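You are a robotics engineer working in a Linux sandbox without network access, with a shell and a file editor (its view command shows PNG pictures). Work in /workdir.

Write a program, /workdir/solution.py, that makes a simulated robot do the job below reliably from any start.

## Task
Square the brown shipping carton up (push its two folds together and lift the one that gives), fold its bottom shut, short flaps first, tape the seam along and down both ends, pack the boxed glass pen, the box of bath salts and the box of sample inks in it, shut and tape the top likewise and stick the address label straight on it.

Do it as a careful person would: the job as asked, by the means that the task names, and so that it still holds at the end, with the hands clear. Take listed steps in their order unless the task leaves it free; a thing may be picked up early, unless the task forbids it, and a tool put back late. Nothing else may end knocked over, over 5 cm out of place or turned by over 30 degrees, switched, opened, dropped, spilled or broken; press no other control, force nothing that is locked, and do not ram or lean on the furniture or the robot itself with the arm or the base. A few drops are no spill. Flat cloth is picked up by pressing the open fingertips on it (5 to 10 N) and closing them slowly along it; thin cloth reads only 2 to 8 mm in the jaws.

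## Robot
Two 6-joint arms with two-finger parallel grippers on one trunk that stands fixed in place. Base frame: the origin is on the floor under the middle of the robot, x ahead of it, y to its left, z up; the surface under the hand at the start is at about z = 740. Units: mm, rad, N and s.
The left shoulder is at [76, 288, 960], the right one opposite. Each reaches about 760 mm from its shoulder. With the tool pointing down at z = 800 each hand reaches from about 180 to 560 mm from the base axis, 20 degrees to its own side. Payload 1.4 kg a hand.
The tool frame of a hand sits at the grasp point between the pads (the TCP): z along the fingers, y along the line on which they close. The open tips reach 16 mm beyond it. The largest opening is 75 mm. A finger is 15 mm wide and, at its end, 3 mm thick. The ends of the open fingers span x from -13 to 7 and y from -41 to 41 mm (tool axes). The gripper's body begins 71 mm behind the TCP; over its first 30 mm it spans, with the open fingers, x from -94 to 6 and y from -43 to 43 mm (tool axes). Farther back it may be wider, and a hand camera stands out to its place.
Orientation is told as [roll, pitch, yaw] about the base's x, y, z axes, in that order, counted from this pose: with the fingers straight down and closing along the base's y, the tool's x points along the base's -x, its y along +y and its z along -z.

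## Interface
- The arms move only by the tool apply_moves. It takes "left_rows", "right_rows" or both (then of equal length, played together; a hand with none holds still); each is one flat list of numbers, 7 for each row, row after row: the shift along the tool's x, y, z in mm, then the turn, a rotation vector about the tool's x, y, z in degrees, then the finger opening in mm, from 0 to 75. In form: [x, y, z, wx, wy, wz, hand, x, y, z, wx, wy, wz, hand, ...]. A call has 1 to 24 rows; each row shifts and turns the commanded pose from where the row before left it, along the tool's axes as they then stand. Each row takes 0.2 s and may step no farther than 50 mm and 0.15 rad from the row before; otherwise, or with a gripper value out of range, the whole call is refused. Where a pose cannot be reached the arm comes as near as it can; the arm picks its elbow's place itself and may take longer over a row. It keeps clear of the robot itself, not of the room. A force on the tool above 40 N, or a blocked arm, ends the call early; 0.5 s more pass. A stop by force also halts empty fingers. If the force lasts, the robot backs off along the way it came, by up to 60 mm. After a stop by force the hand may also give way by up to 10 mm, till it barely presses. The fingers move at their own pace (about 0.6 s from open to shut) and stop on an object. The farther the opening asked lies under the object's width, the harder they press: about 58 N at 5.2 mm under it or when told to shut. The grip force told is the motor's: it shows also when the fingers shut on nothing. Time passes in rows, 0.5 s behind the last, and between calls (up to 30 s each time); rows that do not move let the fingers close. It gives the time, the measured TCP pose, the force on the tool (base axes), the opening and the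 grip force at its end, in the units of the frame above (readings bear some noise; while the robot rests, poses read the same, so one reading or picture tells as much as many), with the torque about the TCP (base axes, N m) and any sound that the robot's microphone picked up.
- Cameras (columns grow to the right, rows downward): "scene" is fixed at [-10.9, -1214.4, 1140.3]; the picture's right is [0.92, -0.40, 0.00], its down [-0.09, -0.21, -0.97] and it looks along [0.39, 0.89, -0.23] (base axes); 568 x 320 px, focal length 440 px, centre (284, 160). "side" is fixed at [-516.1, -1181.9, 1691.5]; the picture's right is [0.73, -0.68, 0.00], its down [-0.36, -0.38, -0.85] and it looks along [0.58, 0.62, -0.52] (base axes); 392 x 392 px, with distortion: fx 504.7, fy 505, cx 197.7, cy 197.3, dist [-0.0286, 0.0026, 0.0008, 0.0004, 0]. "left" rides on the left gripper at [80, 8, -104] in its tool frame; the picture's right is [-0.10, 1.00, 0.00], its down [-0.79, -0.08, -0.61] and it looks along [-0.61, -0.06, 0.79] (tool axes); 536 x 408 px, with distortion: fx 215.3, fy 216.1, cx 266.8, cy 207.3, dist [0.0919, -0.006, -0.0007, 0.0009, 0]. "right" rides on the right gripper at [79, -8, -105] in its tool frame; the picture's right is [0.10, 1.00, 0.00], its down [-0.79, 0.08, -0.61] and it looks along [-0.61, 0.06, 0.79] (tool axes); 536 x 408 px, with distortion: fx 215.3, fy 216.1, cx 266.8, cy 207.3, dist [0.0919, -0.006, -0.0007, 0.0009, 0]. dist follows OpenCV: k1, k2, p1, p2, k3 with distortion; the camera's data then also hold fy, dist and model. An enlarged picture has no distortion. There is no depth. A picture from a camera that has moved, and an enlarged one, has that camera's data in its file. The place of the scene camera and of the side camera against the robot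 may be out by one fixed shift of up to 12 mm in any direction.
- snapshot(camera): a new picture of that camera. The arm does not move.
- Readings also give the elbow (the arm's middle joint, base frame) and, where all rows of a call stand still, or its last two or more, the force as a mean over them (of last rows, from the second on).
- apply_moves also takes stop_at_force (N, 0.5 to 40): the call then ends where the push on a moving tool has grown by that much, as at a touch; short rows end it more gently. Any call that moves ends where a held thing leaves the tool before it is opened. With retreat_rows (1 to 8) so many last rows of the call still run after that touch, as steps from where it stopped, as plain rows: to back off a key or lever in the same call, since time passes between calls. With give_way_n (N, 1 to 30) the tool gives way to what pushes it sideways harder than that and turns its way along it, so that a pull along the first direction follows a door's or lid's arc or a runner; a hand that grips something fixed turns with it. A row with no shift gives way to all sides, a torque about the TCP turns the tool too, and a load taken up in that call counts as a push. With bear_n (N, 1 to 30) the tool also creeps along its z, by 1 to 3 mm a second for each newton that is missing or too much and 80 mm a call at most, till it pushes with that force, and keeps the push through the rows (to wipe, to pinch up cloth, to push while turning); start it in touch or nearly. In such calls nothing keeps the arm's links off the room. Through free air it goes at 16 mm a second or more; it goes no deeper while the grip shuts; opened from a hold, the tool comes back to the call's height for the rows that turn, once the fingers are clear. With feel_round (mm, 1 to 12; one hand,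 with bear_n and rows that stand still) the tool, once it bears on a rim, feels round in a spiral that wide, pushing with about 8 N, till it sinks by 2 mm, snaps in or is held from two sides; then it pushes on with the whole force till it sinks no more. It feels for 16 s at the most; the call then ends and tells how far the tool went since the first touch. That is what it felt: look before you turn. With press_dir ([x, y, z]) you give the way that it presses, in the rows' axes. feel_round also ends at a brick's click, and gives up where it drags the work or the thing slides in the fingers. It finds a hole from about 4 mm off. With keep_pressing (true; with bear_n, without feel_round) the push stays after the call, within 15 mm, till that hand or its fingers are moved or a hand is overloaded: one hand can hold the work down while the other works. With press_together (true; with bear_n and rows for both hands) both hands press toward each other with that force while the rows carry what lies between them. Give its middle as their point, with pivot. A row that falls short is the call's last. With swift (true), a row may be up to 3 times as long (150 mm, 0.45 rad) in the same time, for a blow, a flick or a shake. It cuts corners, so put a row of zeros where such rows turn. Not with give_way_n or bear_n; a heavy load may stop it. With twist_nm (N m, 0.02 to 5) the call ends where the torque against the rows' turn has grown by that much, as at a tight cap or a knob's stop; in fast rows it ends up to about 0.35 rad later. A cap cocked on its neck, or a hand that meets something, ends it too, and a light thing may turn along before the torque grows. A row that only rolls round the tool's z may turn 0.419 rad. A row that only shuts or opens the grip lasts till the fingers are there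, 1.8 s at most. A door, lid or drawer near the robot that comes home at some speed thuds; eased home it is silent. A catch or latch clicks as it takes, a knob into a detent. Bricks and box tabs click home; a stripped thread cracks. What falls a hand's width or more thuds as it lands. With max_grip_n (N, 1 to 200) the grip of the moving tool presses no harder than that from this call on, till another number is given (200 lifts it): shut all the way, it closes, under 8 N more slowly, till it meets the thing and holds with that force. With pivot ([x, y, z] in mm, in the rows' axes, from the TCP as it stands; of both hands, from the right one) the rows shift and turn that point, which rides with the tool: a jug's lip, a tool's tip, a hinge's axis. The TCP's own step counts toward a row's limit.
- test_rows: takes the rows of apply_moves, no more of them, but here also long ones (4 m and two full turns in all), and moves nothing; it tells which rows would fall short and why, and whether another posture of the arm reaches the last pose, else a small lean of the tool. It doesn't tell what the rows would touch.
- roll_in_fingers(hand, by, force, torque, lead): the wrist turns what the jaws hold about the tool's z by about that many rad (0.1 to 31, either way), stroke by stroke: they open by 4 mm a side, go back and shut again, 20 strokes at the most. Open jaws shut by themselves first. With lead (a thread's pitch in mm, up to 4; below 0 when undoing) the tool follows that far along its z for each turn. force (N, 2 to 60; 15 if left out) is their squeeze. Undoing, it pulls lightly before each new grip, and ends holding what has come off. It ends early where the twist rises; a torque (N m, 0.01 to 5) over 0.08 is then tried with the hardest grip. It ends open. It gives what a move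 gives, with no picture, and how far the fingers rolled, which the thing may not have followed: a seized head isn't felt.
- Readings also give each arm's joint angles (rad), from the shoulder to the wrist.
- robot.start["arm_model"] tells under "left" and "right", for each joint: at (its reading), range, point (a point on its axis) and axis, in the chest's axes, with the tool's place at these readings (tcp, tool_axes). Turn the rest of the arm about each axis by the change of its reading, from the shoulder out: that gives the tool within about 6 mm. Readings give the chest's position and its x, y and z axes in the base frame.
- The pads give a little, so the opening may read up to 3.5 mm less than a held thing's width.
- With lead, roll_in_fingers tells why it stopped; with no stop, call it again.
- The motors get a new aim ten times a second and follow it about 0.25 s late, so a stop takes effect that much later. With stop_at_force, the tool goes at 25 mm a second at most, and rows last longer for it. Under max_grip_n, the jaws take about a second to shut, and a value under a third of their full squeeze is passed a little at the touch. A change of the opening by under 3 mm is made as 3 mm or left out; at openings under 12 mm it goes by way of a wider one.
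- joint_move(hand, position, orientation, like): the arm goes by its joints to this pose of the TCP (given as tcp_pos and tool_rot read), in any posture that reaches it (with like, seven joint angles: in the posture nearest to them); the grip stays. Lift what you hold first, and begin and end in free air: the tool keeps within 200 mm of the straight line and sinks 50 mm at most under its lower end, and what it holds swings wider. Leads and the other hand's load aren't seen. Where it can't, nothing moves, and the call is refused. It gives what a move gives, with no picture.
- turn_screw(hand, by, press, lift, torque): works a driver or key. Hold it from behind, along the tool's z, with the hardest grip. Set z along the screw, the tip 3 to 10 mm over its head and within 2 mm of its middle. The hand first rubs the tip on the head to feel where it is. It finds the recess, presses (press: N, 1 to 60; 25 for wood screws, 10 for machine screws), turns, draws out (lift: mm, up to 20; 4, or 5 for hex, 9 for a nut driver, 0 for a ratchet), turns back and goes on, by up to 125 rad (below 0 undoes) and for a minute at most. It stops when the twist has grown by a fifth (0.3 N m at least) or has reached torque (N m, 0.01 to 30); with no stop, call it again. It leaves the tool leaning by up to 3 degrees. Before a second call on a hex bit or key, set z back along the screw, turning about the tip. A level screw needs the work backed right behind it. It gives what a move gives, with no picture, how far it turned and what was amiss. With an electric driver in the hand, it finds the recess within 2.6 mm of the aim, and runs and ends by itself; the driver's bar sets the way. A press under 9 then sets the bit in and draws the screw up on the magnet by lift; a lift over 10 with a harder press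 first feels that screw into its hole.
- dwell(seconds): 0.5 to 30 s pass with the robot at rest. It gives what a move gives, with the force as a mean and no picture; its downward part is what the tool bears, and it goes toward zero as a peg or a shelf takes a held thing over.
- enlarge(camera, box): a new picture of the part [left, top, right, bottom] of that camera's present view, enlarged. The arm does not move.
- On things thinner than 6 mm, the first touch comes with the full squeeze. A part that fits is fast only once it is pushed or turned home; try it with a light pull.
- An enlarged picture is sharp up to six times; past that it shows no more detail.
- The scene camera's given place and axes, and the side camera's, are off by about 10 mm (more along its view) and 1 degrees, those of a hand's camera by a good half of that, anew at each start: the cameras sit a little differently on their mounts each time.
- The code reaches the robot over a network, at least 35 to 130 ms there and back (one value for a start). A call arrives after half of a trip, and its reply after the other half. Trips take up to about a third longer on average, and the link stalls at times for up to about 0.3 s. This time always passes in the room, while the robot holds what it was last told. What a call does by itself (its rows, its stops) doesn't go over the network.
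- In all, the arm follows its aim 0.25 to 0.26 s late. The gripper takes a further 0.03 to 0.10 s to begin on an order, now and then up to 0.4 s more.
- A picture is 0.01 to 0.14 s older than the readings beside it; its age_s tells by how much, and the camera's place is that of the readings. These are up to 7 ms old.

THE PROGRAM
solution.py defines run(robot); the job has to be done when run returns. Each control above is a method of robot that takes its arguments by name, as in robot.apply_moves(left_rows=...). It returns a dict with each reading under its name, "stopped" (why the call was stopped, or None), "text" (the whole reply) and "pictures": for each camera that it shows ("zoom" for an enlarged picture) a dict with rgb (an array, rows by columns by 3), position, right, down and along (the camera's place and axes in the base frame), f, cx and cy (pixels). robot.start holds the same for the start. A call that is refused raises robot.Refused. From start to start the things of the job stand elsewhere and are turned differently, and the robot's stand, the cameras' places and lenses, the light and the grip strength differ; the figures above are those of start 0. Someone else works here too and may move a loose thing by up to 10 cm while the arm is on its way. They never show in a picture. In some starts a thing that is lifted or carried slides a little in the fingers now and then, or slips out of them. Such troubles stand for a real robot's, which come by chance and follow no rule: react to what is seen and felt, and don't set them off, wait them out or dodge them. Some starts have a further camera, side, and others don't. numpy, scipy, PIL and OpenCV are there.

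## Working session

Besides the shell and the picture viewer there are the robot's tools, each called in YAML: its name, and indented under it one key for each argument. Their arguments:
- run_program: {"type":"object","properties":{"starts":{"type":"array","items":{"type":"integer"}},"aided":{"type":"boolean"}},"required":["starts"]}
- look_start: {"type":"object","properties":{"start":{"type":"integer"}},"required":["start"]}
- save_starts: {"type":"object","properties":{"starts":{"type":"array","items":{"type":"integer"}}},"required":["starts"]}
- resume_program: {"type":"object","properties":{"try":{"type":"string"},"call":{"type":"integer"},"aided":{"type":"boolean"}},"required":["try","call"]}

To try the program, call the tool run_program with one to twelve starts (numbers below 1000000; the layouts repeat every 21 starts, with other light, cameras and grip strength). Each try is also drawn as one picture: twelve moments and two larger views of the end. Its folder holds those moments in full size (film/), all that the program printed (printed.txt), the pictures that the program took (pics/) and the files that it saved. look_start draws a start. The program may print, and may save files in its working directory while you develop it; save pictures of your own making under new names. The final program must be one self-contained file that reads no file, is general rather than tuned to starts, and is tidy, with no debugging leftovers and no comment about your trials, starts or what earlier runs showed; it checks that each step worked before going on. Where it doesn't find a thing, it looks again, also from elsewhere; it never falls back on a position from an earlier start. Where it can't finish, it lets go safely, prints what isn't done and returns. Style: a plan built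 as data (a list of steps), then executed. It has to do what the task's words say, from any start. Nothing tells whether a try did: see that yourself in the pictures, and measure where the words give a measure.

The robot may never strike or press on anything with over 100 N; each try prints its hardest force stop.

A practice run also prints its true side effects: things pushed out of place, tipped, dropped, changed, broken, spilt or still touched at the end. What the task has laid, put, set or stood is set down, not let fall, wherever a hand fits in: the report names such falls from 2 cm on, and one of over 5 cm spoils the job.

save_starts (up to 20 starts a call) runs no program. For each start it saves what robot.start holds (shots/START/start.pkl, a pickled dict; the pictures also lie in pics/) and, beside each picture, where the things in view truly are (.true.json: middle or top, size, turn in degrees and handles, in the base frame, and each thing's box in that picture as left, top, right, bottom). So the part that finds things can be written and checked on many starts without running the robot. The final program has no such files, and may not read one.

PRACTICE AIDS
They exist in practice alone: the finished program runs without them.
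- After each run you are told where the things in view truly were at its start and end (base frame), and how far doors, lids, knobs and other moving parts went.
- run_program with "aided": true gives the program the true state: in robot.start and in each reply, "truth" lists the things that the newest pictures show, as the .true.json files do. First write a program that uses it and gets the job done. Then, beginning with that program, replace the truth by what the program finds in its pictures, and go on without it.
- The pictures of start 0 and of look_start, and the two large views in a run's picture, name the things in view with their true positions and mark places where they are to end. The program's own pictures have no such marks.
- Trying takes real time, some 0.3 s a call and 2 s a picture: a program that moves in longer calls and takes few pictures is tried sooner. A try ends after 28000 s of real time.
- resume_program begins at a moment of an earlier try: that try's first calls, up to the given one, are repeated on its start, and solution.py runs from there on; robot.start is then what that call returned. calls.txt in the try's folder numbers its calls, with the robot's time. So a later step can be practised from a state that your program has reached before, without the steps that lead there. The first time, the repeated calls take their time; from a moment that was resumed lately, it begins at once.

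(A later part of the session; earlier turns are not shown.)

```bash
cd /workdir && cat src/carton.py src/handling.py dev/harness.py exp/common.py exp/sq.py exp/h.py exp/e10.py
```

```text
# ----------------------------------------------------------------------------------------------------------------------
# The carton
# ----------------------------------------------------------------------------------------------------------------------

LENGTH, WIDTH, HEIGHT, FLAP, BOARD = 230.0, 150.0, 111.0, 76.0, 3.5
WALLS = ("front", "right", "back", "left")
SHORT_WALLS, LONG_WALLS = ("left", "right"), ("front", "back")
TOP, BOTTOM = 1, -1


class Carton:
    """The carton's frame lies in its middle, x toward its right wall and z toward its top.

    The corner angle is 0 when it is flat and 90 when it is square; a flap's angle is 0 in line with its wall
    and 90 when it is shut."""

    def __init__(self, frame, corner=90.0, flaps=None):
        self.frame, self.corner = frame, corner
        self.flaps = dict(flaps or {(wall, end): 0.0 for wall in WALLS for end in (TOP, BOTTOM)})

    def copy(self, frame=None, corner=None):
        return Carton(self.frame if frame is None else frame, self.corner if corner is None else corner, self.flaps)

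    def wall(self, name):
        """The frame in the middle of a wall's board, with y pointing out of the carton and z toward its top."""
        across = rot(Z, -self.corner)[:, 0]
        middle, turned = {"front": (-across * WIDTH / 2, 0), "right": (X * LENGTH / 2, -self.corner),
                          "back": (across * WIDTH / 2, 180), "left": (-X * LENGTH / 2, 180 - self.corner)}[name]
        return self.frame @ pose(middle, rot(Z, turned)) @ pose(Y * BOARD / 2)

    def flap(self, name, end, angle=None):
        """The frame in the middle of a flap's crease, with y on its outer side and z toward its free edge."""
        angle = self.flaps[name, end] if angle is None else angle
        height = HEIGHT / 2 - (BOARD if name in SHORT_WALLS else 0)
        return self.wall(name) @ pose(Z * end * height, np.diag([end, 1.0, end]) @ rot(X, angle))

    def panels(self):
        """A box for each wall and flap."""
        boxes = {}
        for name in WALLS:
            half = np.array([WIDTH, BOARD, HEIGHT - 2 * BOARD] if name in SHORT_WALLS else [LENGTH, BOARD, HEIGHT]) / 2
            boxes[name] = Box(self.wall(name), -half, half)
            for end in (TOP, BOTTOM):
                boxes[name, end] = Box(self.flap(name, end), [3 - half[0], -BOARD / 2, 0], [half[0] - 3, BOARD / 2, FLAP])
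        return boxes

    def corners(self):
        signs = np.mgrid[-1:2:2, -1:2:2, -1:2:2].reshape(3, -1).T
        return np.vstack([apply(box.frame, signs * box.half) for box in self.panels().values()])

    def rested(self):
        """The same carton, lowered or raised on to the table."""
        return self.copy(shifted(self.frame, Z * (TABLE - self.corners()[:, 2].min())))
# ----------------------------------------------------------------------------------------------------------------------
# Handling the carton with the fingertips
# ----------------------------------------------------------------------------------------------------------------------


def downward_turns(count=90, rolls=16):
    """Orientations of a tool, spread evenly from straight down to a little above level."""
    k = np.arange(count) + 0.5
    heights, bearings = -1 + 1.15 * k / count, k * np.pi * (3 - np.sqrt(5))
    ways = np.column_stack([np.sqrt(1 - heights ** 2) * np.cos(bearings), np.sqrt(1 - heights ** 2) * np.sin(bearings), heights])
    return np.array([axes(way, Z) @ rot(Z, roll) for way in ways for roll in np.arange(rolls) * 360 / rolls])


ANY_TURN = downward_turns()


def touching(point, normal, turns):
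    """For each orientation, the tool's pose with which the fingertips touch a surface at this point."""
    depth = (-(normal @ turns) @ TIP_CORNERS.T).max(axis=-1)
    return poses_of(point + depth[..., None] * normal - turns @ TIP, turns)


def paired_turns(rolls, leans):
    """Orientations with which both open fingertips touch a face that looks along y, and which may follow which."""
    turns = np.array([rot(Y, roll) @ axes(-Y, X) @ rot(Y, lean) for roll in rolls for lean in leans])
    roll, lean = np.divmod(np.arange(len(turns)), len(leans))
    return turns, (roll[:, None] == roll) & (np.abs(lean[:, None] - lean) <= 2), np.tile(leans, len(rolls))


class Handling:
    """What the two hands do with the carton."""

    def __init__(self, rig):
        self.rig, self.carton = rig, None

    def place_carton(self, carton):
        self.carton = carton
        self.rig.obstacles["carton"] = list(carton.panels().values())

    def go_to(self, ways, grip):
        """Takes the hands through free air to where their ways begin."""
        rig = self.rig
        rig.fingers({arm: grip for arm in ways})
        for arm, way in ways.items():
            rig.travel(arm, way.qs[0])
        rig.settle(*ways, within=2.0)

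    def plan_carry(self, carton, keys, walls):
        """How both hands carry the carton between two opposite walls through these frames: ways and pushes, or None."""
        frames = [carton.copy(frame).rested().frame for frame in line([carton.frame, *keys], 70, 15)]
        frames = [carton.frame] * 2 + [shifted(frame, 22 * Z) for frame in [carton.frame] + frames] + frames[-1:] * 2
        stages = [carton.copy(frame) for frame in frames]
        turns, links, leans = paired_turns(np.arange(0, 360, 10), np.arange(-42, 43, 7))
        grasps = touching(Y * BOARD / 2, Y, turns)
        wishes, pushes = {}, {}
        for arm in self.rig.arms:
            name = max(walls, key=lambda wall: arm.side * carton.wall(wall)[1, 3])
            faces = np.array([stage.wall(name) for stage in stages])
            faces[[0, -1]] = faces[[0, -1]] @ pose(22 * Y)
            wishes[arm] = dict(layers=faces[:, None] @ grasps, costs=(leans / 30) ** 2, links=links, grip=75, ignore=("carton",),
                               touched=[list(stage.panels().values()) for stage in stages])
            pushes[arm] = -faces[:, :3, 1]
        ways = self.rig.plan_both(wishes)
        return ways and (ways, pushes, stages[-1])

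    def carry(self, ways, pushes, end, force=12.0):
        rig = self.rig
        self.go_to(ways, 75)
        rig.straight({arm: way.poses[[1, 1]] for arm, way in ways.items()}, {arm: [0 * Z, force * pushes[arm][1]] for arm in ways}, rows=4)
        self.note("clamped")
        rig.straight({arm: way.poses[2:-1] for arm, way in ways.items()}, {arm: force * pushes[arm][2:-1] for arm in ways}, step=15, degrees=4)
        self.note("carried")
        rig.straight({arm: way.poses[-2:] for arm, way in ways.items()}, rows=4)
        self.place_carton(end)

    def plan_strokes(self, strokes, angles, radii):
        """Ways for the closed fingertips to fold flaps through these angles, or None.

        Strokes give for each hand a flap and the place along its crease."""
        stages = []
        for angle in angles:
            stages.append(self.carton.copy())
            for flap, _ in strokes.values():
                stages[-1].flaps[flap] = angle
        wishes = {}
        for arm, (flap, along_crease) in strokes.items():
            faces = [stage.flap(*flap) for stage in stages]
            layers = [touching(apply(face, [along_crease, BOARD / 2, radius]), face[:3, 1], ANY_TURN) for face, radius in zip(faces, radii)]
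            layers.insert(0, poses_of(layers[0][:, :3, 3] + 16 * faces[0][:3, 1], ANY_TURN))
            wishes[arm] = dict(layers=layers, grip=0, ignore=("carton",), room=4,
                               touched=[list(stage.panels().values()) for stage in stages[:1] + stages])
        return self.rig.plan_both(wishes)

    def plan_haul(self, carton, frames, flaps, arms):
        """How one hand, pinching one of these flaps, takes the carton through these frames: arm and way, or None."""
        stages = [carton.copy(frame) for frame in [carton.frame] * 2 + frames + frames[-1:]]
        grasps, costs = [], []
        for flap in flaps:
            face = inv(carton.frame) @ carton.flap(*flap)
            half = (WIDTH if flap[0] in SHORT_WALLS else LENGTH) / 2
            for place in np.linspace(-1, 1, 7) * (half - 45):
                for lean in range(-70, 71, 10):
                    for side in (X, -X):
                        grasps.append(face @ pose([place, 0, FLAP - 14], rot(Y, lean) @ axes(-Z, side)))
                        costs.append((place / 25) ** 2 + (lean / 40) ** 2)
        layers = np.array([stage.frame for stage in stages])[:, None] @ np.array(grasps)
        for k in (0, -1):
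            layers[k, :, :3, 3] += 45 * stages[k].flap(*flaps[0])[:3, 2]
        touched = [list(stage.panels().values()) for stage in stages]
        ways = [(arm, self.rig.choose(arm, layers.swapaxes(0, 1), costs, grip=30, ignore=("carton", "arm"), touched=touched))
                for arm in arms]
        return min((pair for pair in ways if pair[1]), key=lambda pair: pair[1].cost, default=None)
# ---- development harness (never part of the final program) ----
import pickle, os, sys, time, traceback, io
np.set_printoptions(suppress=True, linewidth=220, precision=1)
class _P(pickle.Pickler):
    def persistent_id(self, o):
        if isinstance(o, type) and globals().get(o.__name__) is o and o.__module__ == __name__: return ('cls', o.__name__)
        if isinstance(o, Tap): return ('tap', '')
    def reducer_override(self, o):
        c = type(o)
        if globals().get(c.__name__) is c and c.__module__ == __name__ and not isinstance(o, BaseException):
            d = dict(o.__dict__)
            if c is Picture:
                d = {k: v for k, v in d.items() if k not in ('colour','tint','warmth')}; d['rgb'] = d['rgb'].astype(np.uint8)
            return object.__new__, (c,), d
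        return NotImplemented
class _U(pickle.Unpickler):
    def persistent_load(self, p): return globals()[p[1]] if p[0] == 'cls' else globals().get('TAP')
def _fix(self, d):
    self.__dict__.update(d); self.rgb = self.rgb.astype(np.float32)
Picture.__setstate__ = _fix
def dump(o, f):
    with open(f, 'wb') as h: _P(h).dump(o)
def load(f):
    with open(f, 'rb') as h: return _U(h).load()
SHORT = lambda n: n.replace('brown shipping carton', 'c').replace(' flap', '').replace('box of ', '').replace('boxed glass ', '').replace(' ', '_')
class Tap:
    def __init__(s, robot):
        s.robot = robot; s.start = robot.start; s.Refused = robot.Refused; s.n = 0; s.truth = {}; s.log = []; s.see(robot.start); s.verbose = True
    def see(s, r):
        for t in r.get('truth') or []: s.truth[SHORT(t['name'])] = dict(t, n=s.n)
    def __getattr__(s, name):
        def f(**kw):
            r = getattr(s.robot, name)(**kw); s.n += 1; s.see(r)
            extra = [l for l in r['text'].split('\n') if l and not l.startswith(('time', 'left_', 'right_', 'chest', 'left joints', 'right joints', 'taken', 'stops so far', 'stopped in')) and 'of its own' not in l]
            if extra or r['stopped']: print('  >>', s.n, r['stopped'] or '', [e[:200] for e in extra])
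            s.log.append(dict(n=s.n, name=name, r={k: v for k, v in r.items() if k not in ('pictures', 'text')}))
            return r
        return f
def hinges():
    t = TAP.truth; g = lambda k: ('%4.0f' % t[k]['now'] + ('' if t[k]['n'] == TAP.n else '?')) if k in t else '   -'
    c = t.get('c', {})
    return 'walls' + g('c_right_wall') + g('c_back_wall') + g('c_left_wall') + ' bot(l,r,f,b)' + ''.join(g(f'c_{k}_bottom') for k in ('left', 'right', 'front', 'back')) + ' top' + ''.join(g(f'c_{k}_top') for k in ('left', 'right', 'front', 'back')) + f" c{c.get('centre')} yaw {c.get('yaw')} tilt {c.get('tilt')}" + ('' if c.get('n') == TAP.n else '?')
def show(*arms, tag=''):
    for a in arms:
        print(TAP.n, tag, a.name[0], 'tip', apply(a.tool, TIP), 'err', apply(a.tool, TIP) - apply(a.target, TIP), 'dq', np.degrees(a.q - a.goal), 'F', a.force, 'w', a.width)
def scene(name, cam='scene', at=None, span=500):
    p = Picture(TAP.start['pictures'][cam]) if cam in TAP.start.get('pictures', {}) else TAP.cams[cam]
    if at is None: d = TAP.snapshot(camera=cam)['pictures'][cam]
    else:
        c = apply(inv(p.read), at); u, v = p.project(c)[0]; hh = min(p.focal[0] * span / 2 / c[2], p.height / 2); hw = min(hh * p.width / p.height, p.width / 2)
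        u = np.clip(u, hw, p.width - hw); v = np.clip(v, hh, p.height - hh)
        d = TAP.enlarge(camera=cam, box=[int(u - hw), int(v - hh), int(u + hw), int(v + hh)])['pictures']['zoom']
    cv2.imwrite(f'v{TAP.n:04d}_{name}.png', d['rgb'][..., ::-1])
def checkpoint(job, name):
    dump(dict(job=job, n=TAP.n, truth=TAP.truth, cams=TAP.cams), f'ck_{TAP.n:04d}_{name}.pkl'); print('CHECKPOINT', TAP.n, name)
def begin(robot, resume=None):
    global TAP
    TAP = Tap(robot)
    if resume:
        import glob
        d = load(sorted(glob.glob('/workdir/runs/' + resume))[-1]); TAP.n = d['n']; TAP.truth = d['truth']; TAP.cams = d['cams']; TAP.see(robot.start)
        for a in d['job'].rig.arms:
            if not hasattr(a,'weight'): a.carry(a.held)
            if not hasattr(a,'thrust'): a.thrust=np.zeros(3)
        return d['job']
    TAP.cams = {c: Picture(p) for c, p in robot.start['pictures'].items()}
def draw(im, pic, segs, col, scale=1):
    for a, b in segs:
        P = np.linspace(a, b, 10); P = P[P[:, 2] > 10]
        if len(P) > 1: cv2.polylines(im, [(((pic.project(P) + .5) * scale - .5) * 16).round().astype(np.int32)], False, col, 1, cv2.LINE_AA, 4)
def sheet(tiles, cols, out='/tmp/m.png'):
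    h = max(t.shape[0] for t in tiles); w = max(t.shape[1] for t in tiles)
    M = np.zeros((h * ((len(tiles) + cols - 1) // cols), w * cols, 3), np.uint8)
    for k, t in enumerate(tiles): M[k // cols * h:k // cols * h + t.shape[0], k % cols * w:k % cols * w + t.shape[1]] = t
    cv2.imwrite(out, M[..., ::-1])
def truth_carton(t=None, G=np.eye(4)):
    t = t or TAP.truth; parts = {k: v for k, v in t.items() if k.startswith('c_') and 'now' in v}
    newest = max(v.get('n', 0) for v in parts.values()); fresh = {k: v for k, v in parts.items() if v.get('n', 0) == newest}
    ws = [(v.get('n', 0), v['now'] if 'back' not in k else 180 - v['now']) for k, v in parts.items() if k.endswith('wall')]
    c = Carton(np.eye(4), max(ws)[1] if ws else 2.0)
    for (w, e) in c.flaps:
        k = f"c_{w}_{'top' if e > 0 else 'bottom'}"
        if k in parts: c.flaps[w, e] = parts[k]['now']
    P = c.panels(); A, B = [], []
    for k, v in fresh.items():
        _, w, kind = k.split('_')
        if kind == 'wall': A.append(P[w].frame[:3, 3]); B.append(v['centre'])
        else:
            e = 1 if kind == 'top' else -1
            A += [P[w, e].frame[:3, 3], c.flap(w, e)[:3, 3]]; B += [v['centre'], v['pivot']]
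    A, B = np.array(A), np.array(B, float); r = Rotation.align_vectors(B - B.mean(0), A - A.mean(0))[0].as_matrix()
    c.frame = pose(B.mean(0) - r @ A.mean(0), r); c.misfit = np.abs(apply(c.frame, A) - B).max(); c.frame = G @ c.frame
    return c
def describe(c):
    f = c.frame
    return f"at {f[:3,3]} x {f[:3,0].round(2).tolist()} z {f[:3,2].round(2).tolist()} corner {c.corner:.1f} bot(f,r,b,l) {np.array([c.flaps[w,-1] for w in WALLS])} top {np.array([c.flaps[w,1] for w in WALLS])}"
class Job: pass
def truth_obstacles(rig, board_x):
    t=TAP.truth
    for k in ('pen','bath_salts','sample_inks','red_tape_gun','label_feeder'):
        if k in t:
            s=np.array(t[k]['size']); rig.obstacles[k]=[Box(pose(t[k]['centre'],rot(Z,t[k]['yaw'])),-s/2,s/2)]
    rig.obstacles['board']=[Box(pose([board_x,-200,TABLE],rot(Y,20)),[0,-300,0],[200,300,320])]
def park(rig,arm):
    rig.travel(arm,np.array([-0.5,-0.2,1.9,1.2,1.57,0]))
def calibrate(job,views=7):
    rig=job.rig; cal=job.cal=Calibration(rig)
    for a in rig.arms[::-1]:
        p=Picture(rig.robot.start['pictures'][a.name]); print('mount',a.find_mount(p)); cal.add(rig.placed(a,p))
    for a in rig.arms[::-1]:
        park(rig,rig.other(a))
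        for k in range(views):
            rig.travel(a,cal.next_view(a)); ok=cal.add(rig.look(a)); print(a.name,ok,round(cal.misfit,2),cal.places)
        print(a.errors)
def tframe(job,k):
    t=TAP.truth[k]; return job.G@pose(t['centre'],rot(Z,t['yaw']))
def t_obstacles(job):
    for k in ('pen','bath_salts','sample_inks','red_tape_gun','label_feeder'):
        if k in TAP.truth:
            s=np.array(TAP.truth[k]['size']); job.rig.obstacles[k]=[Box(tframe(job,k),-s/2,s/2)]
def move_good(job,k,to):
    rig=job.rig; L=rig.left; F=tframe(job,k); s=np.array(TAP.truth[k]['size']); to=flat(*to,z=F[2,3])
    gs=[pose([0,0,s[2]/2-8],rot(Z,a)@rot(Y,t)@DOWN) for a in (0,180) for t in (0,-20,20,-35,35)]
    up=lambda T,h=90: shifted(T,Z*h)
    del rig.obstacles[k]
    ways=[[up(F@g),F@g,up(F@g),up(blend(F,to,.5)@g),up(to@g),to@g] for g in gs]
    i,q,sc=rig.choose(L,ways,np.array([0,2,2,4,4]*2),ignore=('arm','table'),room=-2); print(k,i,sc); w=ways[i]
    rig.fingers({L:75}); rig.travel(L,q[0]); rig.settle(L); rig.straight({L:w[1]}); rig.settle(L)
    rig.fingers({L:0},max_grip_n=15); rig.fingers({L:0}); print('width',L.width)
    rig.straight({L:w[2:]}); rig.settle(L); rig.fingers({L:75},max_grip_n=200); rig.straight({L:w[4]})
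    rig.obstacles[k]=[Box(to,-s/2,s/2)]
def wall():
    t=TAP.truth; return [t[k]['now'] for k in ('c_right_wall','c_left_wall')],t['c']['centre'],t['c']['yaw'],t['c']['tilt']
class Sq:
    def __init__(s,job):
        s.job=job; s.rig=job.rig; s.L,s.R=job.rig.arms; s.C=job.C; s.ex,s.ey=s.C[:3,0],s.C[:3,1]
    def hand(s,p,tilt,pitch=0):
        r=rot(s.ex,pitch)@axes(-Z*np.cos(np.radians(tilt))+s.ex*np.sin(np.radians(tilt)),-s.ey); return pose(apply(s.C,p)-r@TIP,r)
    def loc(s,a): return apply(inv(s.C),apply(a.tool,TIP))
    def go(s,goals,n=4):
        Q={a:a.follow([blend(a.target,p,(k+1)/n) for k in range(n)]) for a,(p,f) in goals.items()}
        P={a:np.linspace(a.push,a.bend_for(Q[a][-1],f),n+1)[1:] for a,(p,f) in goals.items()}
        s.rig.play(Q,P)
    def say(s,tag): print(tag,'L',s.loc(s.L),'R',s.loc(s.R),s.C[:3,:3].T@s.R.force,wall()[0][0],TAP.truth['c_right_wall']['pivot'])
    def corner(s,th,out=0):
        a=np.radians(th); return np.array([115+150*np.cos(a)+(3.5+out)*np.sin(a)+5-max(th-90,0)/15,0,150*np.sin(a)-3.2-out*np.cos(a)+max(th-90,0)/10])
    def hr(s,th,out=0): return s.hand(s.corner(th,out),np.interp(th,[0,30,80,110],[0,-10,-10,15]))
    def force(s,th):
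        f=np.interp(th,[2,5,8,12,20,30,45,60,90],[24,24,22,19,14,10,7,5,4]); d=unit(s.corner(th)-[-115,0,0])
        return -s.C[:3,:3]@d*f-Z*np.interp(th,[90,110],[0,4])
    def bend(s,a,b,step=12):
        for th in np.linspace(a,b,2+int(abs(b-a)/step))[1:]:
            f=s.force(th); g={s.R:(s.hr(th),f)}
            if th<112: g[s.L]=(s.hand([-117,0,1],np.interp(th,[60,100],[45,55])),-f*[1,1,0]-Z*(2+np.linalg.norm(f)*.15))
            else: g[s.L]=(s.hand([-300,0,30],55),0*Z)
            s.go(g,4 if th<112 or s.loc(s.L)[0]<-200 else 8); s.say(round(th))
    def release(s,a):
        s.go({s.R:(s.hr(a),0*Z)})
        for th in np.arange(a-10,a-70,-15): s.go({s.R:(s.hr(th,3),0*Z)},3)
        s.go({s.R:(s.hr(th,40),0*Z)}); s.say('released')
    def start(s):
        rig,L,R=s.rig,s.L,s.R; rig.fingers({L:0,R:0})
        rig.travel(L,s.hand([-135,0,50],45)); rig.travel(R,s.hand([285,0,50],0)); rig.settle(L,R)
        rig.straight({L:s.hand([-124,0,1.5],45),R:s.hand([280,0,2],0)}); rig.settle(R,within=0.6)
        s.go({L:(s.hand([-117,0,1],45),-Z*2),R:(s.hr(2),0*Z)}); s.bend(2,2); s.bend(2,8,3); s.bend(8,30,6)
class H(Handling):
    def see(s,tag=''):
        s.place_carton(truth_carton(G=s.job.G)); print(TAP.n,tag,describe(s.carton)); return s.carton
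    def note(s,tag):
        if globals().get('DRY'): return
        show(*s.rig.arms); print(TAP.n,tag,describe(truth_carton(G=s.job.G)))
    def sync(s,tag=''):
        if not globals().get('DRY'): s.see(tag)
def hand(job):
    h=H(job.rig); h.job=job
    for k in list(job.rig.obstacles):
        if k=='c' or k in Carton(np.eye(4)).panels(): del job.rig.obstacles[k]
    return h
def tell(ways):
    for a,w in ways.items(): print(a.name,'cost',round(w.cost,1),'z',[p[:3,2].round(1).tolist() for p in w.poses[[1,len(w.poses)//2,-1]]],'q',np.degrees(w.qs[[1,-1]]).astype(int).tolist())
def lying(x,y,yaw): return pose([x,y,0],rot(Z,yaw)@axes(X,-Y))
def bottom_up(x,y,yaw): return pose([x,y,0],rot(Z,yaw)@axes(-Z,-Y))
def upright(x,y,yaw): return pose([x,y,0],rot(Z,yaw)@axes(Z,-Y))
def move(h,*keys,walls=SHORT_WALLS,force=12):
    r=h.plan_carry(h.carton,keys,walls)
    if not r: raise Trouble('no carry')
    tell(r[0]); h.carry(*r,force=force); h.sync('free')
def rested_frames(c,keys,lift=0):
    fr=[c.copy(f).rested().frame for f in line([c.frame,*keys],60,15)]
    return [shifted(f,Z*lift) for f in fr[:-1]]+fr[-1:]
def wrench(a):
    """force at the tip that explains the joints' bend beyond the feed-forward"""
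    m=a.angles; aim=a.motors.inverse(a.sent)[0][0]; tau=(aim-m-FRICTION*a.way)*STIFFNESS
    tool,jac=(x[0] for x in a.chain.jacobians(a.q)); r=tool[:3,:3]@TIP
    A=(jac[:3].T+np.cross(jac[3:].T,r))*1e-3; w=1/(FRICTION*STIFFNESS+.02)
    return np.linalg.lstsq(A*w[:,None],tau*w,rcond=None)[0],(tau*1000).round()
def run(robot):
    job=begin(robot,'013*/ck_0152*'); s=Sq(job); rig=job.rig; L,R=rig.arms; h=hand(job)
    for k in range(4): s.go({s.R:(shifted(s.R.target,(s.ex*.6+Z*.8)*22),0*Z)},2)
    R.lead*=0; L.lead*=0
    if globals().get('DRY'): h.place_carton(Carton(lying(382,-255,13)).rested())
    else: h.see()
    t_obstacles(job); c=h.carton
    def st(tag):
        t=truth_carton(G=job.G) if not globals().get('DRY') else c
        print(tag,*[f"| {a.name[0]} on wall {apply(inv(t.wall(a.name)),apply(a.tool,TIP))} err {apply(a.tool,TIP)-apply(a.target,TIP)} F {wrench(a)[0]}" for a in rig.arms],'|',t.frame[:3,3],t.frame[2,0].round(2),round(t.corner,1))
    ways,pushes,end=h.plan_carry(c,[c.frame],SHORT_WALLS); tell(ways); h.go_to(ways,75); rig.settle(L,R,within=.7); st('pre')
    T={a:ways[a].poses[1] for a in ways}; n={a:pushes[a][1] for a in ways}; print([T[a][:3,1].round(2) for a in T])
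    rig.straight({a:shifted(T[a],n[a]*2) for a in T},rows=5); st('touch')
    for N in (6,9):
        f={a:N*n[a] for a in T}
        rig.straight(T,f,rows=4); st(f'N{N}')
        for z in (10,20,30,20,10,0):
            rig.straight({a:shifted(T[a],Z*z) for a in T},f,rows=3); st(z)
            if z==30: rig.call('dwell',seconds=5); st('wait')
    rig.straight(T,rows=3); rig.straight({a:ways[a].poses[0] for a in T}); st('off')
```

View /workdir/start0/pics/000_scene.png

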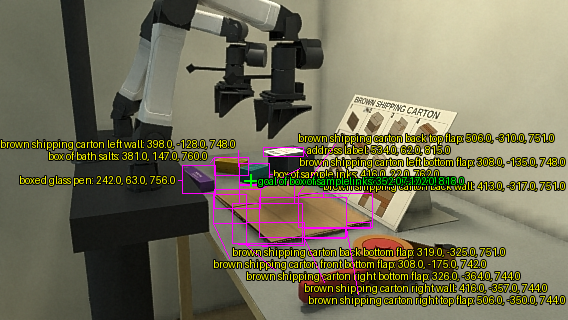

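View /workdir/start0/pics/000_side.png

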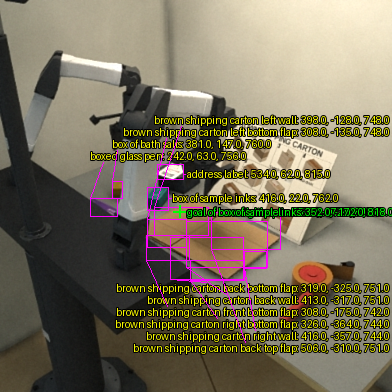

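```bash
cd /workdir && ls runs runs/001* runs/002* runs/021* | head -80; cat runs/021*/printed.txt; cat runs/021*/calls.txt | tail -45
```

```text
runs:
002_start4
003_start8
004_start8
005_start4
006_start4
007_start4
008_start4
009_start4
010_start4
011_start4
012_start4
013_start4
014_start4
015_start4
016_start4
017_start4
018_start4
019_start4
020_start4
021_start4

runs/002_start4:
calls.txt
film
film.png
pics
printed.txt
solution.py

runs/021_start4:
calls.txt
film
film.png
printed.txt
solution.py
156  at [ 381.8 -254.6  818.7] x [0.23, -0.97, 0.0] z [0.97, 0.23, -0.0] corner 91.5 bot(f,r,b,l) [ 0. -0.  0. -0.] top [ 0.3 -0.   0.   1.1]
left cost 3.6 z [[0.0, -1.0, -0.1], [0.0, -1.0, -0.1], [0.0, -1.0, -0.1]] q [[39, 55, 114, -68, 41, 43], [37, 53, 119, -71, 39, 42]]
right cost 23.2 z [[0.3, 0.8, -0.5], [0.3, 0.8, -0.5], [0.3, 0.8, -0.5]] q [[-36, 57, 81, 68, 37, 7], [-38, 61, 73, 74, 38, 5]]
pre | l on wall [ 1.9 26.3 -1.3] err [-1.7  0.9 -1.7] F [ 0.3 -1.6 -0.9] | r on wall [ 0.4 27.1  0. ] err [-0.   0.2  0.3] F [-5.4 -2.3  7.6] | [ 381.8 -254.6  818.7] 0.0 91.5
[array([ 0.6,  0.1, -0.8]), array([0.7, 0.2, 0.6])]
touch | l on wall [ 0.6  3.4 -0.7] err [-0.5  0.6 -0.4] F [ 0.1 -1.4 -0.9] | r on wall [-2.8  5.6  3.2] err [ 2.3 -3.7 -2.8] F [-5.6 -1.   6.6] | [ 381.5 -256.4  818.7] -0.0 91.0
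N6 | l on wall [-0.2  2.  -0.3] err [ 0.8 -2.5  0.4] F [ 1.1 -5.3 -0.6] | r on wall [1.7 4.8 4.4] err [ 2.3 -0.7  1.6] F [-6.7  3.5  6.3] | [ 381.3 -256.4  818.7] 0.0 91.1
10 | l on wall [-1.   2.  -0.3] err [ 0.3 -2.2 -4.6] F [ 1.1 -5.1 -0.2] | r on wall [10.8  4.4  4.2] err [3.3 0.4 1.1] F [-7.2  2.8  6.7] | [ 381.7 -256.   821.1] -0.02 91.7
20 | l on wall [-0.8  2.4  0.6] err [ 2.1 -2.5 -1.7] F [ 1.  -5.4 -0.5] | r on wall [20.5  4.3  4.5] err [3.3 0.4 0.4] F [-7.5  2.8  6.9] | [ 382.1 -256.7  827.4] -0.07 95.6
30 | l on wall [-1.   1.9  0.4] err [ 2.2 -3.7  1.9] F [ 1.  -4.8 -0.5] | r on wall [31.8  4.5  4.3] err [2.5 1.  1.7] F [-7.5  2.8  7. ] | [ 382.  -256.7  834. ] -0.13 99.1
wait | l on wall [-0.5  2.2  0.3] err [ 1.8 -3.4  1.3] F [ 1.  -4.9 -0.5] | r on wall [32.4  4.5  4.4] err [2.6 1.2 2.3] F [-7.5  2.6  7. ] | [ 381.9 -256.6  834. ] -0.13 99.1
20 | l on wall [-0.5  2.5  0.3] err [ 0.5 -2.5  2.3] F [ 1.2 -5.4 -0.3] | r on wall [21.8  4.6  4.3] err [3.  0.8 1.7] F [-8.   2.8  7.4] | [ 381.3 -256.4  829.5] -0.09 97.0
10 | l on wall [-0.4  2.2  0. ] err [-0.4 -1.9  0.9] F [ 1.2 -5.2 -0.1] | r on wall [9.9 5.  5. ] err [ 3.3  0.4 -0.2] F [-8.   2.7  7.5] | [ 380.8 -255.8  823.8] -0.04 94.0
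0 | l on wall [-0.2  2.4  0.2] err [-1.4 -1.3  0.7] F [ 1.3 -5.5 -0.3] | r on wall [0.9 4.7 5.7] err [3.  0.9 0.8] F [-7.8  2.6  7.3] | [ 379.8 -255.4  818.8] -0.0 91.2
N9 | l on wall [0.1 2.5 0.2] err [-0.9 -1.7  0.1] F [ 1.9 -8.3 -0.6] | r on wall [-0.7  4.3  7.1] err [ 3.6  0.8 -0.7] F [-8.6  5.6  7.2] | [ 379.6 -256.   818.7] 0.0 91.4
10 | l on wall [-0.8  2.2  0.7] err [-0.6 -1.5 -5.1] F [ 1.9 -8.2 -0.4] | r on wall [9.3 4.2 6.3] err [ 3.2  1.4 -0.5] F [-8.5  5.4  7.2] | [ 379.7 -255.7  820.9] -0.02 92.0
20 | l on wall [-0.8  1.9  0.7] err [ 0.5 -2.5 -0.9] F [ 1.8 -8.1 -0.7] | r on wall [19.7  4.3  6.7] err [ 3.2  1.3 -0.6] F [-8.7  5.4  7.4] | [ 380.1 -256.2  827.6] -0.08 96.0
30 | l on wall [-1.2  1.7  0.6] err [ 2.2 -4.6  5.1] F [ 1.8 -7.9 -1.2] | r on wall [29.9  4.1  6.8] err [ 2.7  1.6 -0.1] F [-7.9  5.3  6.7] | [ 380.9 -257.3  835.6] -0.15 100.5
wait | l on wall [-0.7  1.6  1. ] err [ 2.2 -4.6  5.1] F [ 1.8 -7.9 -1.2] | r on wall [29.9  4.3  6.7] err [ 2.7  1.6 -0.1] F [-7.9  5.3  6.7] | [ 380.7 -257.2  835.8] -0.15 100.7
20 | l on wall [1.1 2.4 0. ] err [ 0.6 -3.3  5.3] F [ 2.  -8.4 -1. ] | r on wall [22.3  4.2  6.5] err [3.2 1.3 1.9] F [-8.7  5.5  7.3] | [ 380.8 -256.9  831.7] -0.12 98.8
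10 | l on wall [0.5 2.4 0.1] err [-0.2 -2.6  4.2] F [ 2.1 -8.6 -0.8] | r on wall [12.3  4.3  6.9] err [4.  0.8 2.3] F [-8.8  5.5  7.3] | [ 380.4 -256.7  826. ] -0.06 95.8
0 | l on wall [-0.4  2.3  0.3] err [-1.2 -1.6  1.1] F [ 2.2 -8.9 -0.3] | r on wall [1.4 4.6 6.7] err [3.4 0.9 1.7] F [-8.6  5.6  7.2] | [ 379.5 -255.8  819.2] -0.0 91.5
off | l on wall [ 5.  26.3 -0.8] err [-2.7 -0.3 -4.8] F [ 0.3 -0.6  0.1] | r on wall [ 1.9 25.4  3.2] err [-0.8  0.9  1.8] F [-5.4 -2.1  7.4] | [ 379.2 -256.1  818.7] -0.0 91.5
141 276.3 s apply_moves
142 277.8 s apply_moves
143 279.9 s apply_moves
144 280.7 s apply_moves
145 281.7 s apply_moves
146 281.8 s enlarge
147 283.3 s apply_moves
148 284.6 s apply_moves
149 285.8 s apply_moves
150 287.1 s apply_moves
151 288.3 s apply_moves
152 289.8 s apply_moves
153 290.9 s apply_moves
154 291.9 s apply_moves
155 293.0 s apply_moves
156 294.1 s apply_moves
157 295.7 s apply_moves
158 298.2 s apply_moves
159 302.0 s apply_moves
160 302.8 s apply_moves
161 303.7 s apply_moves
162 304.6 s apply_moves
163 305.4 s apply_moves
164 306.4 s apply_moves
165 307.2 s apply_moves
166 308.2 s apply_moves
167 309.9 s apply_moves
168 311.3 s apply_moves
169 312.6 s apply_moves
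170 313.8 s apply_moves
171 315.1 s apply_moves
172 320.9 s dwell
173 322.1 s apply_moves
174 323.4 s apply_moves
175 324.6 s apply_moves
176 326.1 s apply_moves
177 327.3 s apply_moves
178 328.6 s apply_moves
179 329.8 s apply_moves
180 335.5 s dwell
181 336.8 s apply_moves
182 338.0 s apply_moves
183 339.3 s apply_moves
184 340.5 s apply_moves
185 341.4 s apply_movesls: cannot access 'runs/001*': No such file or directory
```

```bash
cd /workdir && cat src/cam.py src/fit.py src/calib.py; cat tools/dry.py tools/lib.py
```

```text
# ----------------------------------------------------------------------------------------------------------------------
# Pictures, and fitting models to them
# ----------------------------------------------------------------------------------------------------------------------

TINTS = {"card": ([0.22, 0.30], [0.09, 0.12]), "table": ([0, 0], [0.07, 0.09])}


class Picture:
    """One picture with its lens. Points are given in the camera's frame: x right, y down, z ahead."""

    def __init__(self, data):
        self.rgb = np.asarray(data["rgb"], np.float32)
        self.height, self.width = self.rgb.shape[:2]
        self.focal = np.array([data["f"], data.get("fy", data["f"])])
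        self.centre = np.array([data["cx"], data["cy"]]) - 0.5
        self.dist = np.array(data.get("dist", np.zeros(5)), float)
        self.read = pose(data["position"], axes(data["along"], data["right"]))
        self.frame = self.read

    def project(self, points):
        points = np.atleast_2d(points)
        xy = points[:, :2] / np.maximum(points[:, 2:], 1.0)
        xy *= np.minimum(1, 2.2 / np.maximum(np.linalg.norm(xy, axis=1, keepdims=True), 1e-9))
        x, y = xy.T
        k1, k2, p1, p2, k3 = self.dist
        r2 = x * x + y * y
        radial = 1 + r2 * (k1 + r2 * (k2 + r2 * k3))
        bent = np.column_stack([x * radial + 2 * p1 * x * y + p2 * (r2 + 2 * x * x),
                                y * radial + p1 * (r2 + 2 * y * y) + 2 * p2 * x * y])
        return bent * self.focal + self.centre

    def rays(self, pixels):
        matrix = np.array([[self.focal[0], 0, self.centre[0]], [0, self.focal[1], self.centre[1]], [0, 0, 1]])
        stop = (cv2.TERM_CRITERIA_COUNT, 20, 0)
        xy = cv2.undistortPointsIter(np.asarray(pixels, float).reshape(-1, 1, 2), matrix, self.dist, None, None, stop)
        return np.column_stack([xy.reshape(-1, 2), np.ones(len(xy))])

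    def inside(self, pixels, border=2):
        return ((pixels >= border) & (pixels <= [self.width - 1 - border, self.height - 1 - border])).all(axis=-1)

    def pixels(self, points):
        """Where points of the base frame appear."""
        points = np.asarray(points, float)
        return self.project(apply(inv(self.frame), points.reshape(-1, 3))).reshape(points.shape[:-1] + (2,))

    def on_plane(self, pixels, height):
        """The points of a level plane that these pixels show."""
        rays = self.rays(pixels) @ self.frame[:3, :3].T
        return self.frame[:3, 3] + rays * ((height - self.frame[2, 3]) / np.minimum(rays[:, 2], -1e-3))[:, None]

    def covered(self, points, pixels):
        """Which points of the camera's frame are hidden by the hand or by the other arm."""
        u, v = np.clip(pixels.round().astype(int), 0, [self.width - 1, self.height - 1]).T
        balls = apply(inv(self.frame), self.blockers[:, :3])
        rays = points / np.linalg.norm(points, axis=1, keepdims=True)
        depth = np.clip(rays @ balls.T, 0, np.linalg.norm(points, axis=1, keepdims=True))
        aside = (balls ** 2).sum(axis=1) - 2 * depth * (rays @ balls.T) + depth ** 2
        return self.own[v, u] | (aside < (self.blockers[:, 3] + 3) ** 2).any(axis=1)

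    def shows(self, points):
        """Which points of the base frame are in view."""
        seen = apply(inv(self.frame), np.reshape(points, (-1, 3)))
        pixels = self.project(seen)
        return (self.inside(pixels) & (seen[:, 2] > 15) & ~self.covered(seen, pixels)).reshape(np.shape(points)[:-1])

    def find_grey(self):
        """The colour of the bare table, or None where too little of it is in view."""
        v, u = np.mgrid[2:self.height:5, 2:self.width:5].reshape(2, -1)
        x, y, _ = self.on_plane(np.column_stack([u, v]), TABLE).T
        colours = np.log(cv2.blur(self.rgb, (5, 5))[v, u] + 4)
        tints = -np.diff(colours, axis=1)
        bare = (x > 250) & (x < 750) & (np.abs(y + 150) < 650) & ~self.own[v, u] & (colours.mean(axis=1) > 4.2)
        bare &= (np.abs(tints[:, 0] - 0.02) < 0.13) & (np.abs(tints[:, 1] - 0.08) < 0.17)
        return np.exp(np.median(colours[bare], axis=0)) if bare.sum() > 400 else None

    @cached_property
    def colour(self):
        """The picture in units of the table's colour."""
        return ((self.rgb + 4) / self.grey).astype(np.float32)

    @cached_property
    def tint(self):
        """The logarithms of red over green and of green over blue."""
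        return -np.diff(np.log(cv2.GaussianBlur(self.colour, (0, 0), 0.8)), axis=2)

    @cached_property
    def warmth(self):
        return self.colour[..., 0] - self.colour[..., 2]

    def like(self, material):
        """How much each pixel has this material's tint, from 0 to 1."""
        centre, spread = TINTS[material]
        return np.exp(-0.5 * ((((self.tint - centre) / spread) ** 2).sum(axis=2)) ** 2).astype(np.float32)


def sample(image, pixels):
    return map_coordinates(image, [pixels[..., 1], pixels[..., 0]], order=1, mode="nearest")
def solve(residuals, x, sigma, centre=None, scale=1.0, rounds=6):
    """Robust least squares with a Gaussian prior. Gives the solution and its covariance."""
    x, sigma = np.array(x, float), np.asarray(sigma, float)
    centre = np.zeros(len(x)) if centre is None else np.asarray(centre, float)
    steps = np.diag(np.minimum(sigma, 1.0) * 1e-3)
    for _ in range(rounds):
        r = residuals(x)
        jac = np.column_stack([(residuals(x + s) - r) / s.max() for s in steps])
        step = np.zeros(len(x))
        for _ in range(5):
            weight = 1 / (1 + ((r + jac @ step) / scale) ** 2) / scale ** 2 / 4
            normal = jac.T @ (jac * weight[:, None]) + np.diag(sigma ** -2.0)
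            step = -np.linalg.solve(normal, jac.T @ (weight * r) + (x - centre) / sigma ** 2)
        x += step
        if np.abs(step).max() < 0.02:
            break
    return x, np.linalg.inv(normal)


def along(segments, spacing):
    """Evenly spread places on line segments, as segment numbers and fractions."""
    counts = np.maximum(2, np.linalg.norm(segments[:, 1] - segments[:, 0], axis=1) / spacing).astype(int)
    return np.repeat(np.arange(len(segments)), counts), np.concatenate([(np.arange(n) + 0.5) / n for n in counts])


class Edges:
    """Where the edges of a model are found in a picture.

    Segments are given in the camera's frame. With sign 1 the feature is higher on the right of a segment
    as the picture shows it, with -1 on its left, with 0 on either side."""

    def __init__(self, picture, feature, segments, search, least, sign=1, spacing=5.0, hidden=None):
        self.picture = picture
        index, part = along(segments, spacing)
        a, b = segments[index, 0], segments[index, 1]
        points = a + part[:, None] * (b - a)
        pixels = picture.project(points)
        tangent = picture.project(points + 0.01 * (b - a)) - pixels
        tangent /= np.linalg.norm(tangent, axis=1, keepdims=True) + 1e-9
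        normal = tangent[:, ::-1] * [-1, 1]
        seen = picture.inside(pixels, 4) & (points[:, 2] > 15)
        if hasattr(picture, "own"):
            seen &= ~picture.covered(points, pixels)
        if hidden is not None:
            seen &= ~hidden(points, index)
        offsets = np.arange(-search - 1.5, search + 1.6, 0.5)
        line = pixels[:, None] + offsets[None, :, None] * normal[:, None]
        profile = sum(sample(feature, line + k * tangent[:, None]) for k in (-1.2, 0, 1.2)) / 3
        slope = gaussian_filter1d(profile, 1.4, axis=1, order=1) * 2
        sign = np.broadcast_to(sign, len(segments))[index, None]
        slope = np.where(sign == 0, np.abs(slope), slope * sign)
        slope[~picture.inside(line)] = 0
        peak = (slope[:, 3:-3] >= slope[:, 2:-4]) & (slope[:, 3:-3] >= slope[:, 4:-2])
        score = np.minimum(slope[:, 3:-3], 4 * least) + 0.05 * slope[:, 3:-3]
        j = np.argmax(peak * score * (1 - 0.4 * np.abs(offsets[3:-3]) / search), axis=1) + 3
        k = np.arange(len(j))
        before, here, after = slope[k, j - 1], slope[k, j], slope[k, j + 1]
        shift = offsets[j] + 0.25 * np.clip((before - after) / np.minimum(before - 2 * here + after, -1e-6), -1, 1)
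        found = seen & (here > least) & peak[k, j - 3]
        self.expected = np.bincount(index[seen], minlength=len(segments))
        self.index, self.part, self.normal = index[found], part[found], normal[found]
        self.pixels = (pixels + shift[:, None] * normal)[found]

    def residuals(self, segments):
        a, b = segments[self.index, 0], segments[self.index, 1]
        pixels = self.picture.project(a + self.part[:, None] * (b - a)) if len(a) else self.pixels
        return ((pixels - self.pixels) * self.normal).sum(axis=1)

    def support(self, segments, within=1.0):
        """For each segment, how many of its places lie on an edge."""
        return np.bincount(self.index[np.abs(self.residuals(segments)) < within], minlength=len(self.expected))


def chain_of(points):
    points = np.asarray(points, float)
    return np.stack([points[:-1], points[1:]], axis=1)
# ----------------------------------------------------------------------------------------------------------------------
# Finding the flat carton, and calibrating the arms on it
# ----------------------------------------------------------------------------------------------------------------------


def flat_outline():
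    """The upper face's edges of the flat carton, clockwise from above, about the middle of its lower long wall."""
    def edge(*corners):
        return [[x, y, min(12.5, 7 + (x + 115) * 5.5 / 150)] for x, y in corners]
    half = [edge((-111.6, 52), (-111.6, 128)), edge((-111.6, 128), (32, 128)), edge((38, 131.4), (261.8, 131.4)),
            edge((261.8, 131.4), (261.8, 55.5)), edge((32, 128), (32, 55.5)), edge((38, 55.5), (38, 131.4))]
    return np.vstack([half, np.array(half)[:, ::-1] * [1, -1, 1]])


FLAT_OUTLINE = flat_outline()
FLAT_MIDDLE = np.array([75.0, 0, 10])


def spot_flat_carton(picture, near=None):
    """Searches a picture for the flat carton. Gives its frame and how well it fits, from 0 to 1."""
    cell = 5.0
    xs, ys = np.meshgrid(np.arange(0, 900, cell), np.arange(-800, 450, cell))
    points = np.stack([xs, ys, np.full_like(xs, TABLE + 10)], axis=-1)
    card = sample(picture.like("card"), picture.pixels(points))
    votes = ((2 * card - 1) * picture.shows(points)).astype(np.float32)
    u, v = np.meshgrid(*[np.arange(-56, 57) * cell] * 2)
    best = (-1, None)
    for yaw in np.arange(-130, -49, 2.0):
        local = np.abs(np.stack([u, v], axis=-1) @ rot(Z, yaw)[:2, :2]) - [187, 130]
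        outside = local.max(axis=-1)
        kernel = np.where(outside < 0, 1 + 2.0 * (outside > -25), -3.0 * (outside < 25)).astype(np.float32)
        score = cv2.filter2D(votes, -1, kernel / np.abs(kernel).sum(), borderType=cv2.BORDER_CONSTANT)
        allowed = (xs > 230) & (xs < 720) if near is None else np.hypot(xs - near[0], ys - near[1]) < 130
        k = np.argmax(np.where(allowed, score, -1))
        if score.flat[k] > best[0]:
            best = (score.flat[k], flat(xs.flat[k], ys.flat[k], yaw) @ pose(-FLAT_MIDDLE * [1, 1, 0]))
    return best[1], best[0]


def outline_edges(picture, view, search):
    return Edges(picture, picture.warmth, apply(view, FLAT_OUTLINE), search, 0.04, spacing=6)


def fit_flat_carton(picture, frame):
    """Lays the flat carton's outline on a picture. Gives its edges and its pose for the camera, or None."""
    start, x = inv(picture.frame) @ frame, np.zeros(6)
    middle = pose(FLAT_MIDDLE)
    for search, scale in ((16, 3), (10, 2), (6, 1), (3, 0.5), (2, 0.4)):
        outline = lambda x: apply(start @ middle @ twist(x) @ inv(middle), FLAT_OUTLINE)
        edges = outline_edges(picture, start @ middle @ twist(x) @ inv(middle), search)
        if search > 8:
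            keep = edges.index % 6 < 4
            edges.index, edges.part, edges.normal, edges.pixels = (a[keep] for a in (edges.index, edges.part, edges.normal, edges.pixels))
        if len(edges.index) < 40:
            return None
        x, _ = solve(lambda x: edges.residuals(outline(x)), x, [20, 20, 12, 3, 3, 4], scale=scale)
    support = edges.support(outline(x))
    if support.sum() < 0.7 * edges.expected.sum() or (support >= 5).sum() < 7:
        return None
    return edges, start @ middle @ twist(x) @ inv(middle)


class Calibration:
    """Finds the errors of both arms, and where the flat carton lies, from pictures of it."""

    def __init__(self, rig):
        self.rig, self.views, self.places = rig, [], []

    def camera(self, arm, bent, errors):
        return arm.base(errors) @ arm.motors.forward(bent + np.radians(errors[:6])) @ arm.mount @ twist(errors[11:])

    def add(self, picture):
        """Takes a picture in, if it shows the carton well enough."""
        fit = fit_flat_carton(picture, self.carton) if self.places else None
        if fit is None:
            frame, score = spot_flat_carton(picture)
            fit = fit_flat_carton(picture, frame) if score > 0.35 else None
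        if fit is None:
            return False
        seen = picture.frame @ fit[1]
        known = sum(view[0].arm is picture.arm for view in self.views) >= 2
        if not self.places or np.linalg.norm(apply(seen, FLAT_MIDDLE) - apply(self.carton, FLAT_MIDDLE)) > (14 if known else 40):
            self.places.append([seen[0, 3], seen[1, 3], heading(seen[:, 0])])
        self.views.append((picture, fit[0], len(self.places) - 1))
        self.update()
        return True

    @property
    def carton(self):
        return flat(*self.places[-1])

    def update(self):
        n, arms = len(ERROR_SPREAD), self.rig.arms

        def residuals(arm, x):
            result = [np.zeros(0)]
            for picture, edges, place in self.views:
                if picture.arm is arm:
                    view = inv(self.camera(arm, picture.bent, x[:n])) @ flat(*x[n + 3 * place:n + 3 * place + 3])
                    result.append(edges.residuals(apply(view, FLAT_OUTLINE))[::2])
            return np.concatenate(result)

        cache = {}

        def both(x):
            parts = []
            for k, arm in enumerate(arms):
                own = np.r_[x[k * n:(k + 1) * n], x[2 * n:]]
                key = (k, own.tobytes())
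                if key not in cache:
                    cache[key] = residuals(arm, own)
                parts.append(cache[key])
            return np.concatenate(parts)

        x = np.concatenate([arm.errors for arm in arms] + self.places)
        sigma = np.r_[ERROR_SPREAD, ERROR_SPREAD, [100.0] * (3 * len(self.places))]
        centre = np.r_[np.zeros(2 * n), x[2 * n:]]
        for scale in (5, 1.5):
            x, covariance = solve(both, x, sigma, centre, scale, rounds=2)
        self.misfit = np.median(np.abs(both(x)))
        self.places = list(x[2 * n:].reshape(-1, 3))
        for k, arm in enumerate(arms):
            arm.calibrate(x[k * n:(k + 1) * n])
        for picture, _, _ in self.views:
            picture.frame = self.camera(picture.arm, picture.bent, picture.arm.errors)

    def next_view(self, arm):
        """The free posture from which another picture of the carton tells most about this arm."""
        def slopes(bent):
            here = self.camera(arm, bent, arm.errors)
            moves = [inv(here) @ self.camera(arm, bent, arm.errors + 0.01 * step) for step in np.diag(ERROR_SPREAD)]
            return np.array([np.r_[m[:3, 3], np.degrees(logm(m[:3, :3])) / 0.25] for m in moves]).T * 100

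        known = np.eye(len(ERROR_SPREAD))
        for picture, _, _ in self.views:
            if picture.arm is arm:
                known += slopes(picture.bent).T @ slopes(picture.bent)
        random, middle = self.rig.random, apply(self.carton, FLAT_MIDDLE)
        eyes = random.uniform([180, middle[1] - 230, 940], [600, middle[1] + 280, 1130], (500, 3))
        goals = [aimed(arm, eye, middle + random.normal(0, 20, 3), random.uniform(-110, 110), 14) for eye in eyes]
        qs, slack = arm.chain.inverse(goals)
        qs = qs[slack > 0]
        qs = qs[self.rig.clearance(arm, qs) > 40]
        best = (-1, None)
        for q in qs[:60]:
            corners = apply(inv(arm.chain.forward(q) @ arm.camera) @ self.carton, FLAT_OUTLINE.reshape(-1, 3))
            pixels = arm.lens.project(corners)
            if (arm.lens.inside(pixels) & (pixels[:, 1] < 290)).mean() > 0.8:
                jac = slopes(q - np.radians(arm.errors[:6]))
                best = max(best, (np.linalg.slogdet(known + jac.T @ jac)[1], q), key=lambda b: b[0])
        return best[1]


def aimed(arm, eye, at, roll=0.0, above=20.0):
    """The tool's pose that puts its camera at the eye, with a point so many degrees above the picture's middle."""
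    sight = unit(np.asarray(at, float) - eye)
    ahead = unit((np.asarray(at, float) - arm.chain.points[0]) * [1, 1, 0]) + 0.6 * Z
    return pose(eye, axes(sight, np.cross(ahead, sight)) @ rot(Z, roll) @ rot(X, -above)) @ inv(arm.camera)
"""dry run of solution.py on an ideal robot: python3 tools/dry.py START [truth-checkpoint glob]"""
import sys,pickle,os,glob,time
import numpy as np
os.makedirs('/tmp/dry',exist_ok=True); os.chdir('/tmp/dry')
exec(compile(open('/workdir/solution.py').read(),'solution.py','exec'))
class Dry:
    class Refused(Exception): pass
    def __init__(s,n): s.start=pickle.load(open(f'/workdir/shots/{n}/start.pkl','rb')); s.start.pop('truth',None); s.t=0
    def reply(s):
        r=dict(stopped=None,text='',time=s.t)
        for a in RIG[0].arms:
            m=a.goal-np.radians(a.errors[:6]); m=m-a.sag(m); T=a.motors.forward(m); j=np.zeros(7); j[JOINTS]=m
            r.update({a.name+'_tcp_pos':T[:3,3],a.name+'_tool_rot':Rotation.from_matrix(T[:3,:3]@DOWN.T).as_euler('xyz'),a.name+'_joint angles':j,a.name+'_contact_force':np.zeros(3),a.name+'_torque':np.zeros(3),a.name+'_grip_width':a.grip})
        return r
    def apply_moves(s,**k): s.t+=.5+.2*len(k.get('left_rows') or k.get('right_rows'))/7; return s.reply()
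    def dwell(s,**k): return s.reply()
    def snapshot(s,camera): return dict(stopped=None,text='',pictures={camera:s.start['pictures'].get(camera,s.start['pictures']['scene'])})
    def enlarge(s,camera,box): return dict(stopped=None,text='',pictures={'zoom':s.start['pictures'].get(camera,s.start['pictures']['scene'])})
RIG=[]; _call=Rig.call
def call(self,*a,**k): RIG[:]=[self]; return _call(self,*a,**k)
Rig.call=call; DRY=True; t0=time.time(); d=Dry(int(sys.argv[1])); run(d); print('dry ok: robot s',round(d.t),'cpu s',round(time.time()-t0))
import pickle,sys,glob,json,os
for _f in open('/workdir/src/ORDER').read().split(): exec(compile(open('/workdir/src/'+_f).read(),_f,'exec'))
exec(open('/workdir/dev/harness.py').read())
class FakeRobot:
    class Refused(Exception): pass
    def __init__(s,n): s.start=pickle.load(open(f'/workdir/shots/{n}/start.pkl','rb'))
def truth_of(n):
    return {SHORT(t['name']):t for f in glob.glob(f'/workdir/shots/{n}/pics/*.true.json') for t in json.load(open(f))['things']}
def carton_of(t):
    if 'c' in t: return flat(*t['c']['centre'][:2],t['c']['yaw'])
    w=t.get('c_back_wall') or t['c_right_wall']; yaw=heading(-np.array(w['axis']))-90
    T=flat(*w['pivot'][:2],yaw); return T@pose([-265 if 'c_back_wall' in t else -115,0,0])
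exec(open('/workdir/exp/common.py').read())
```

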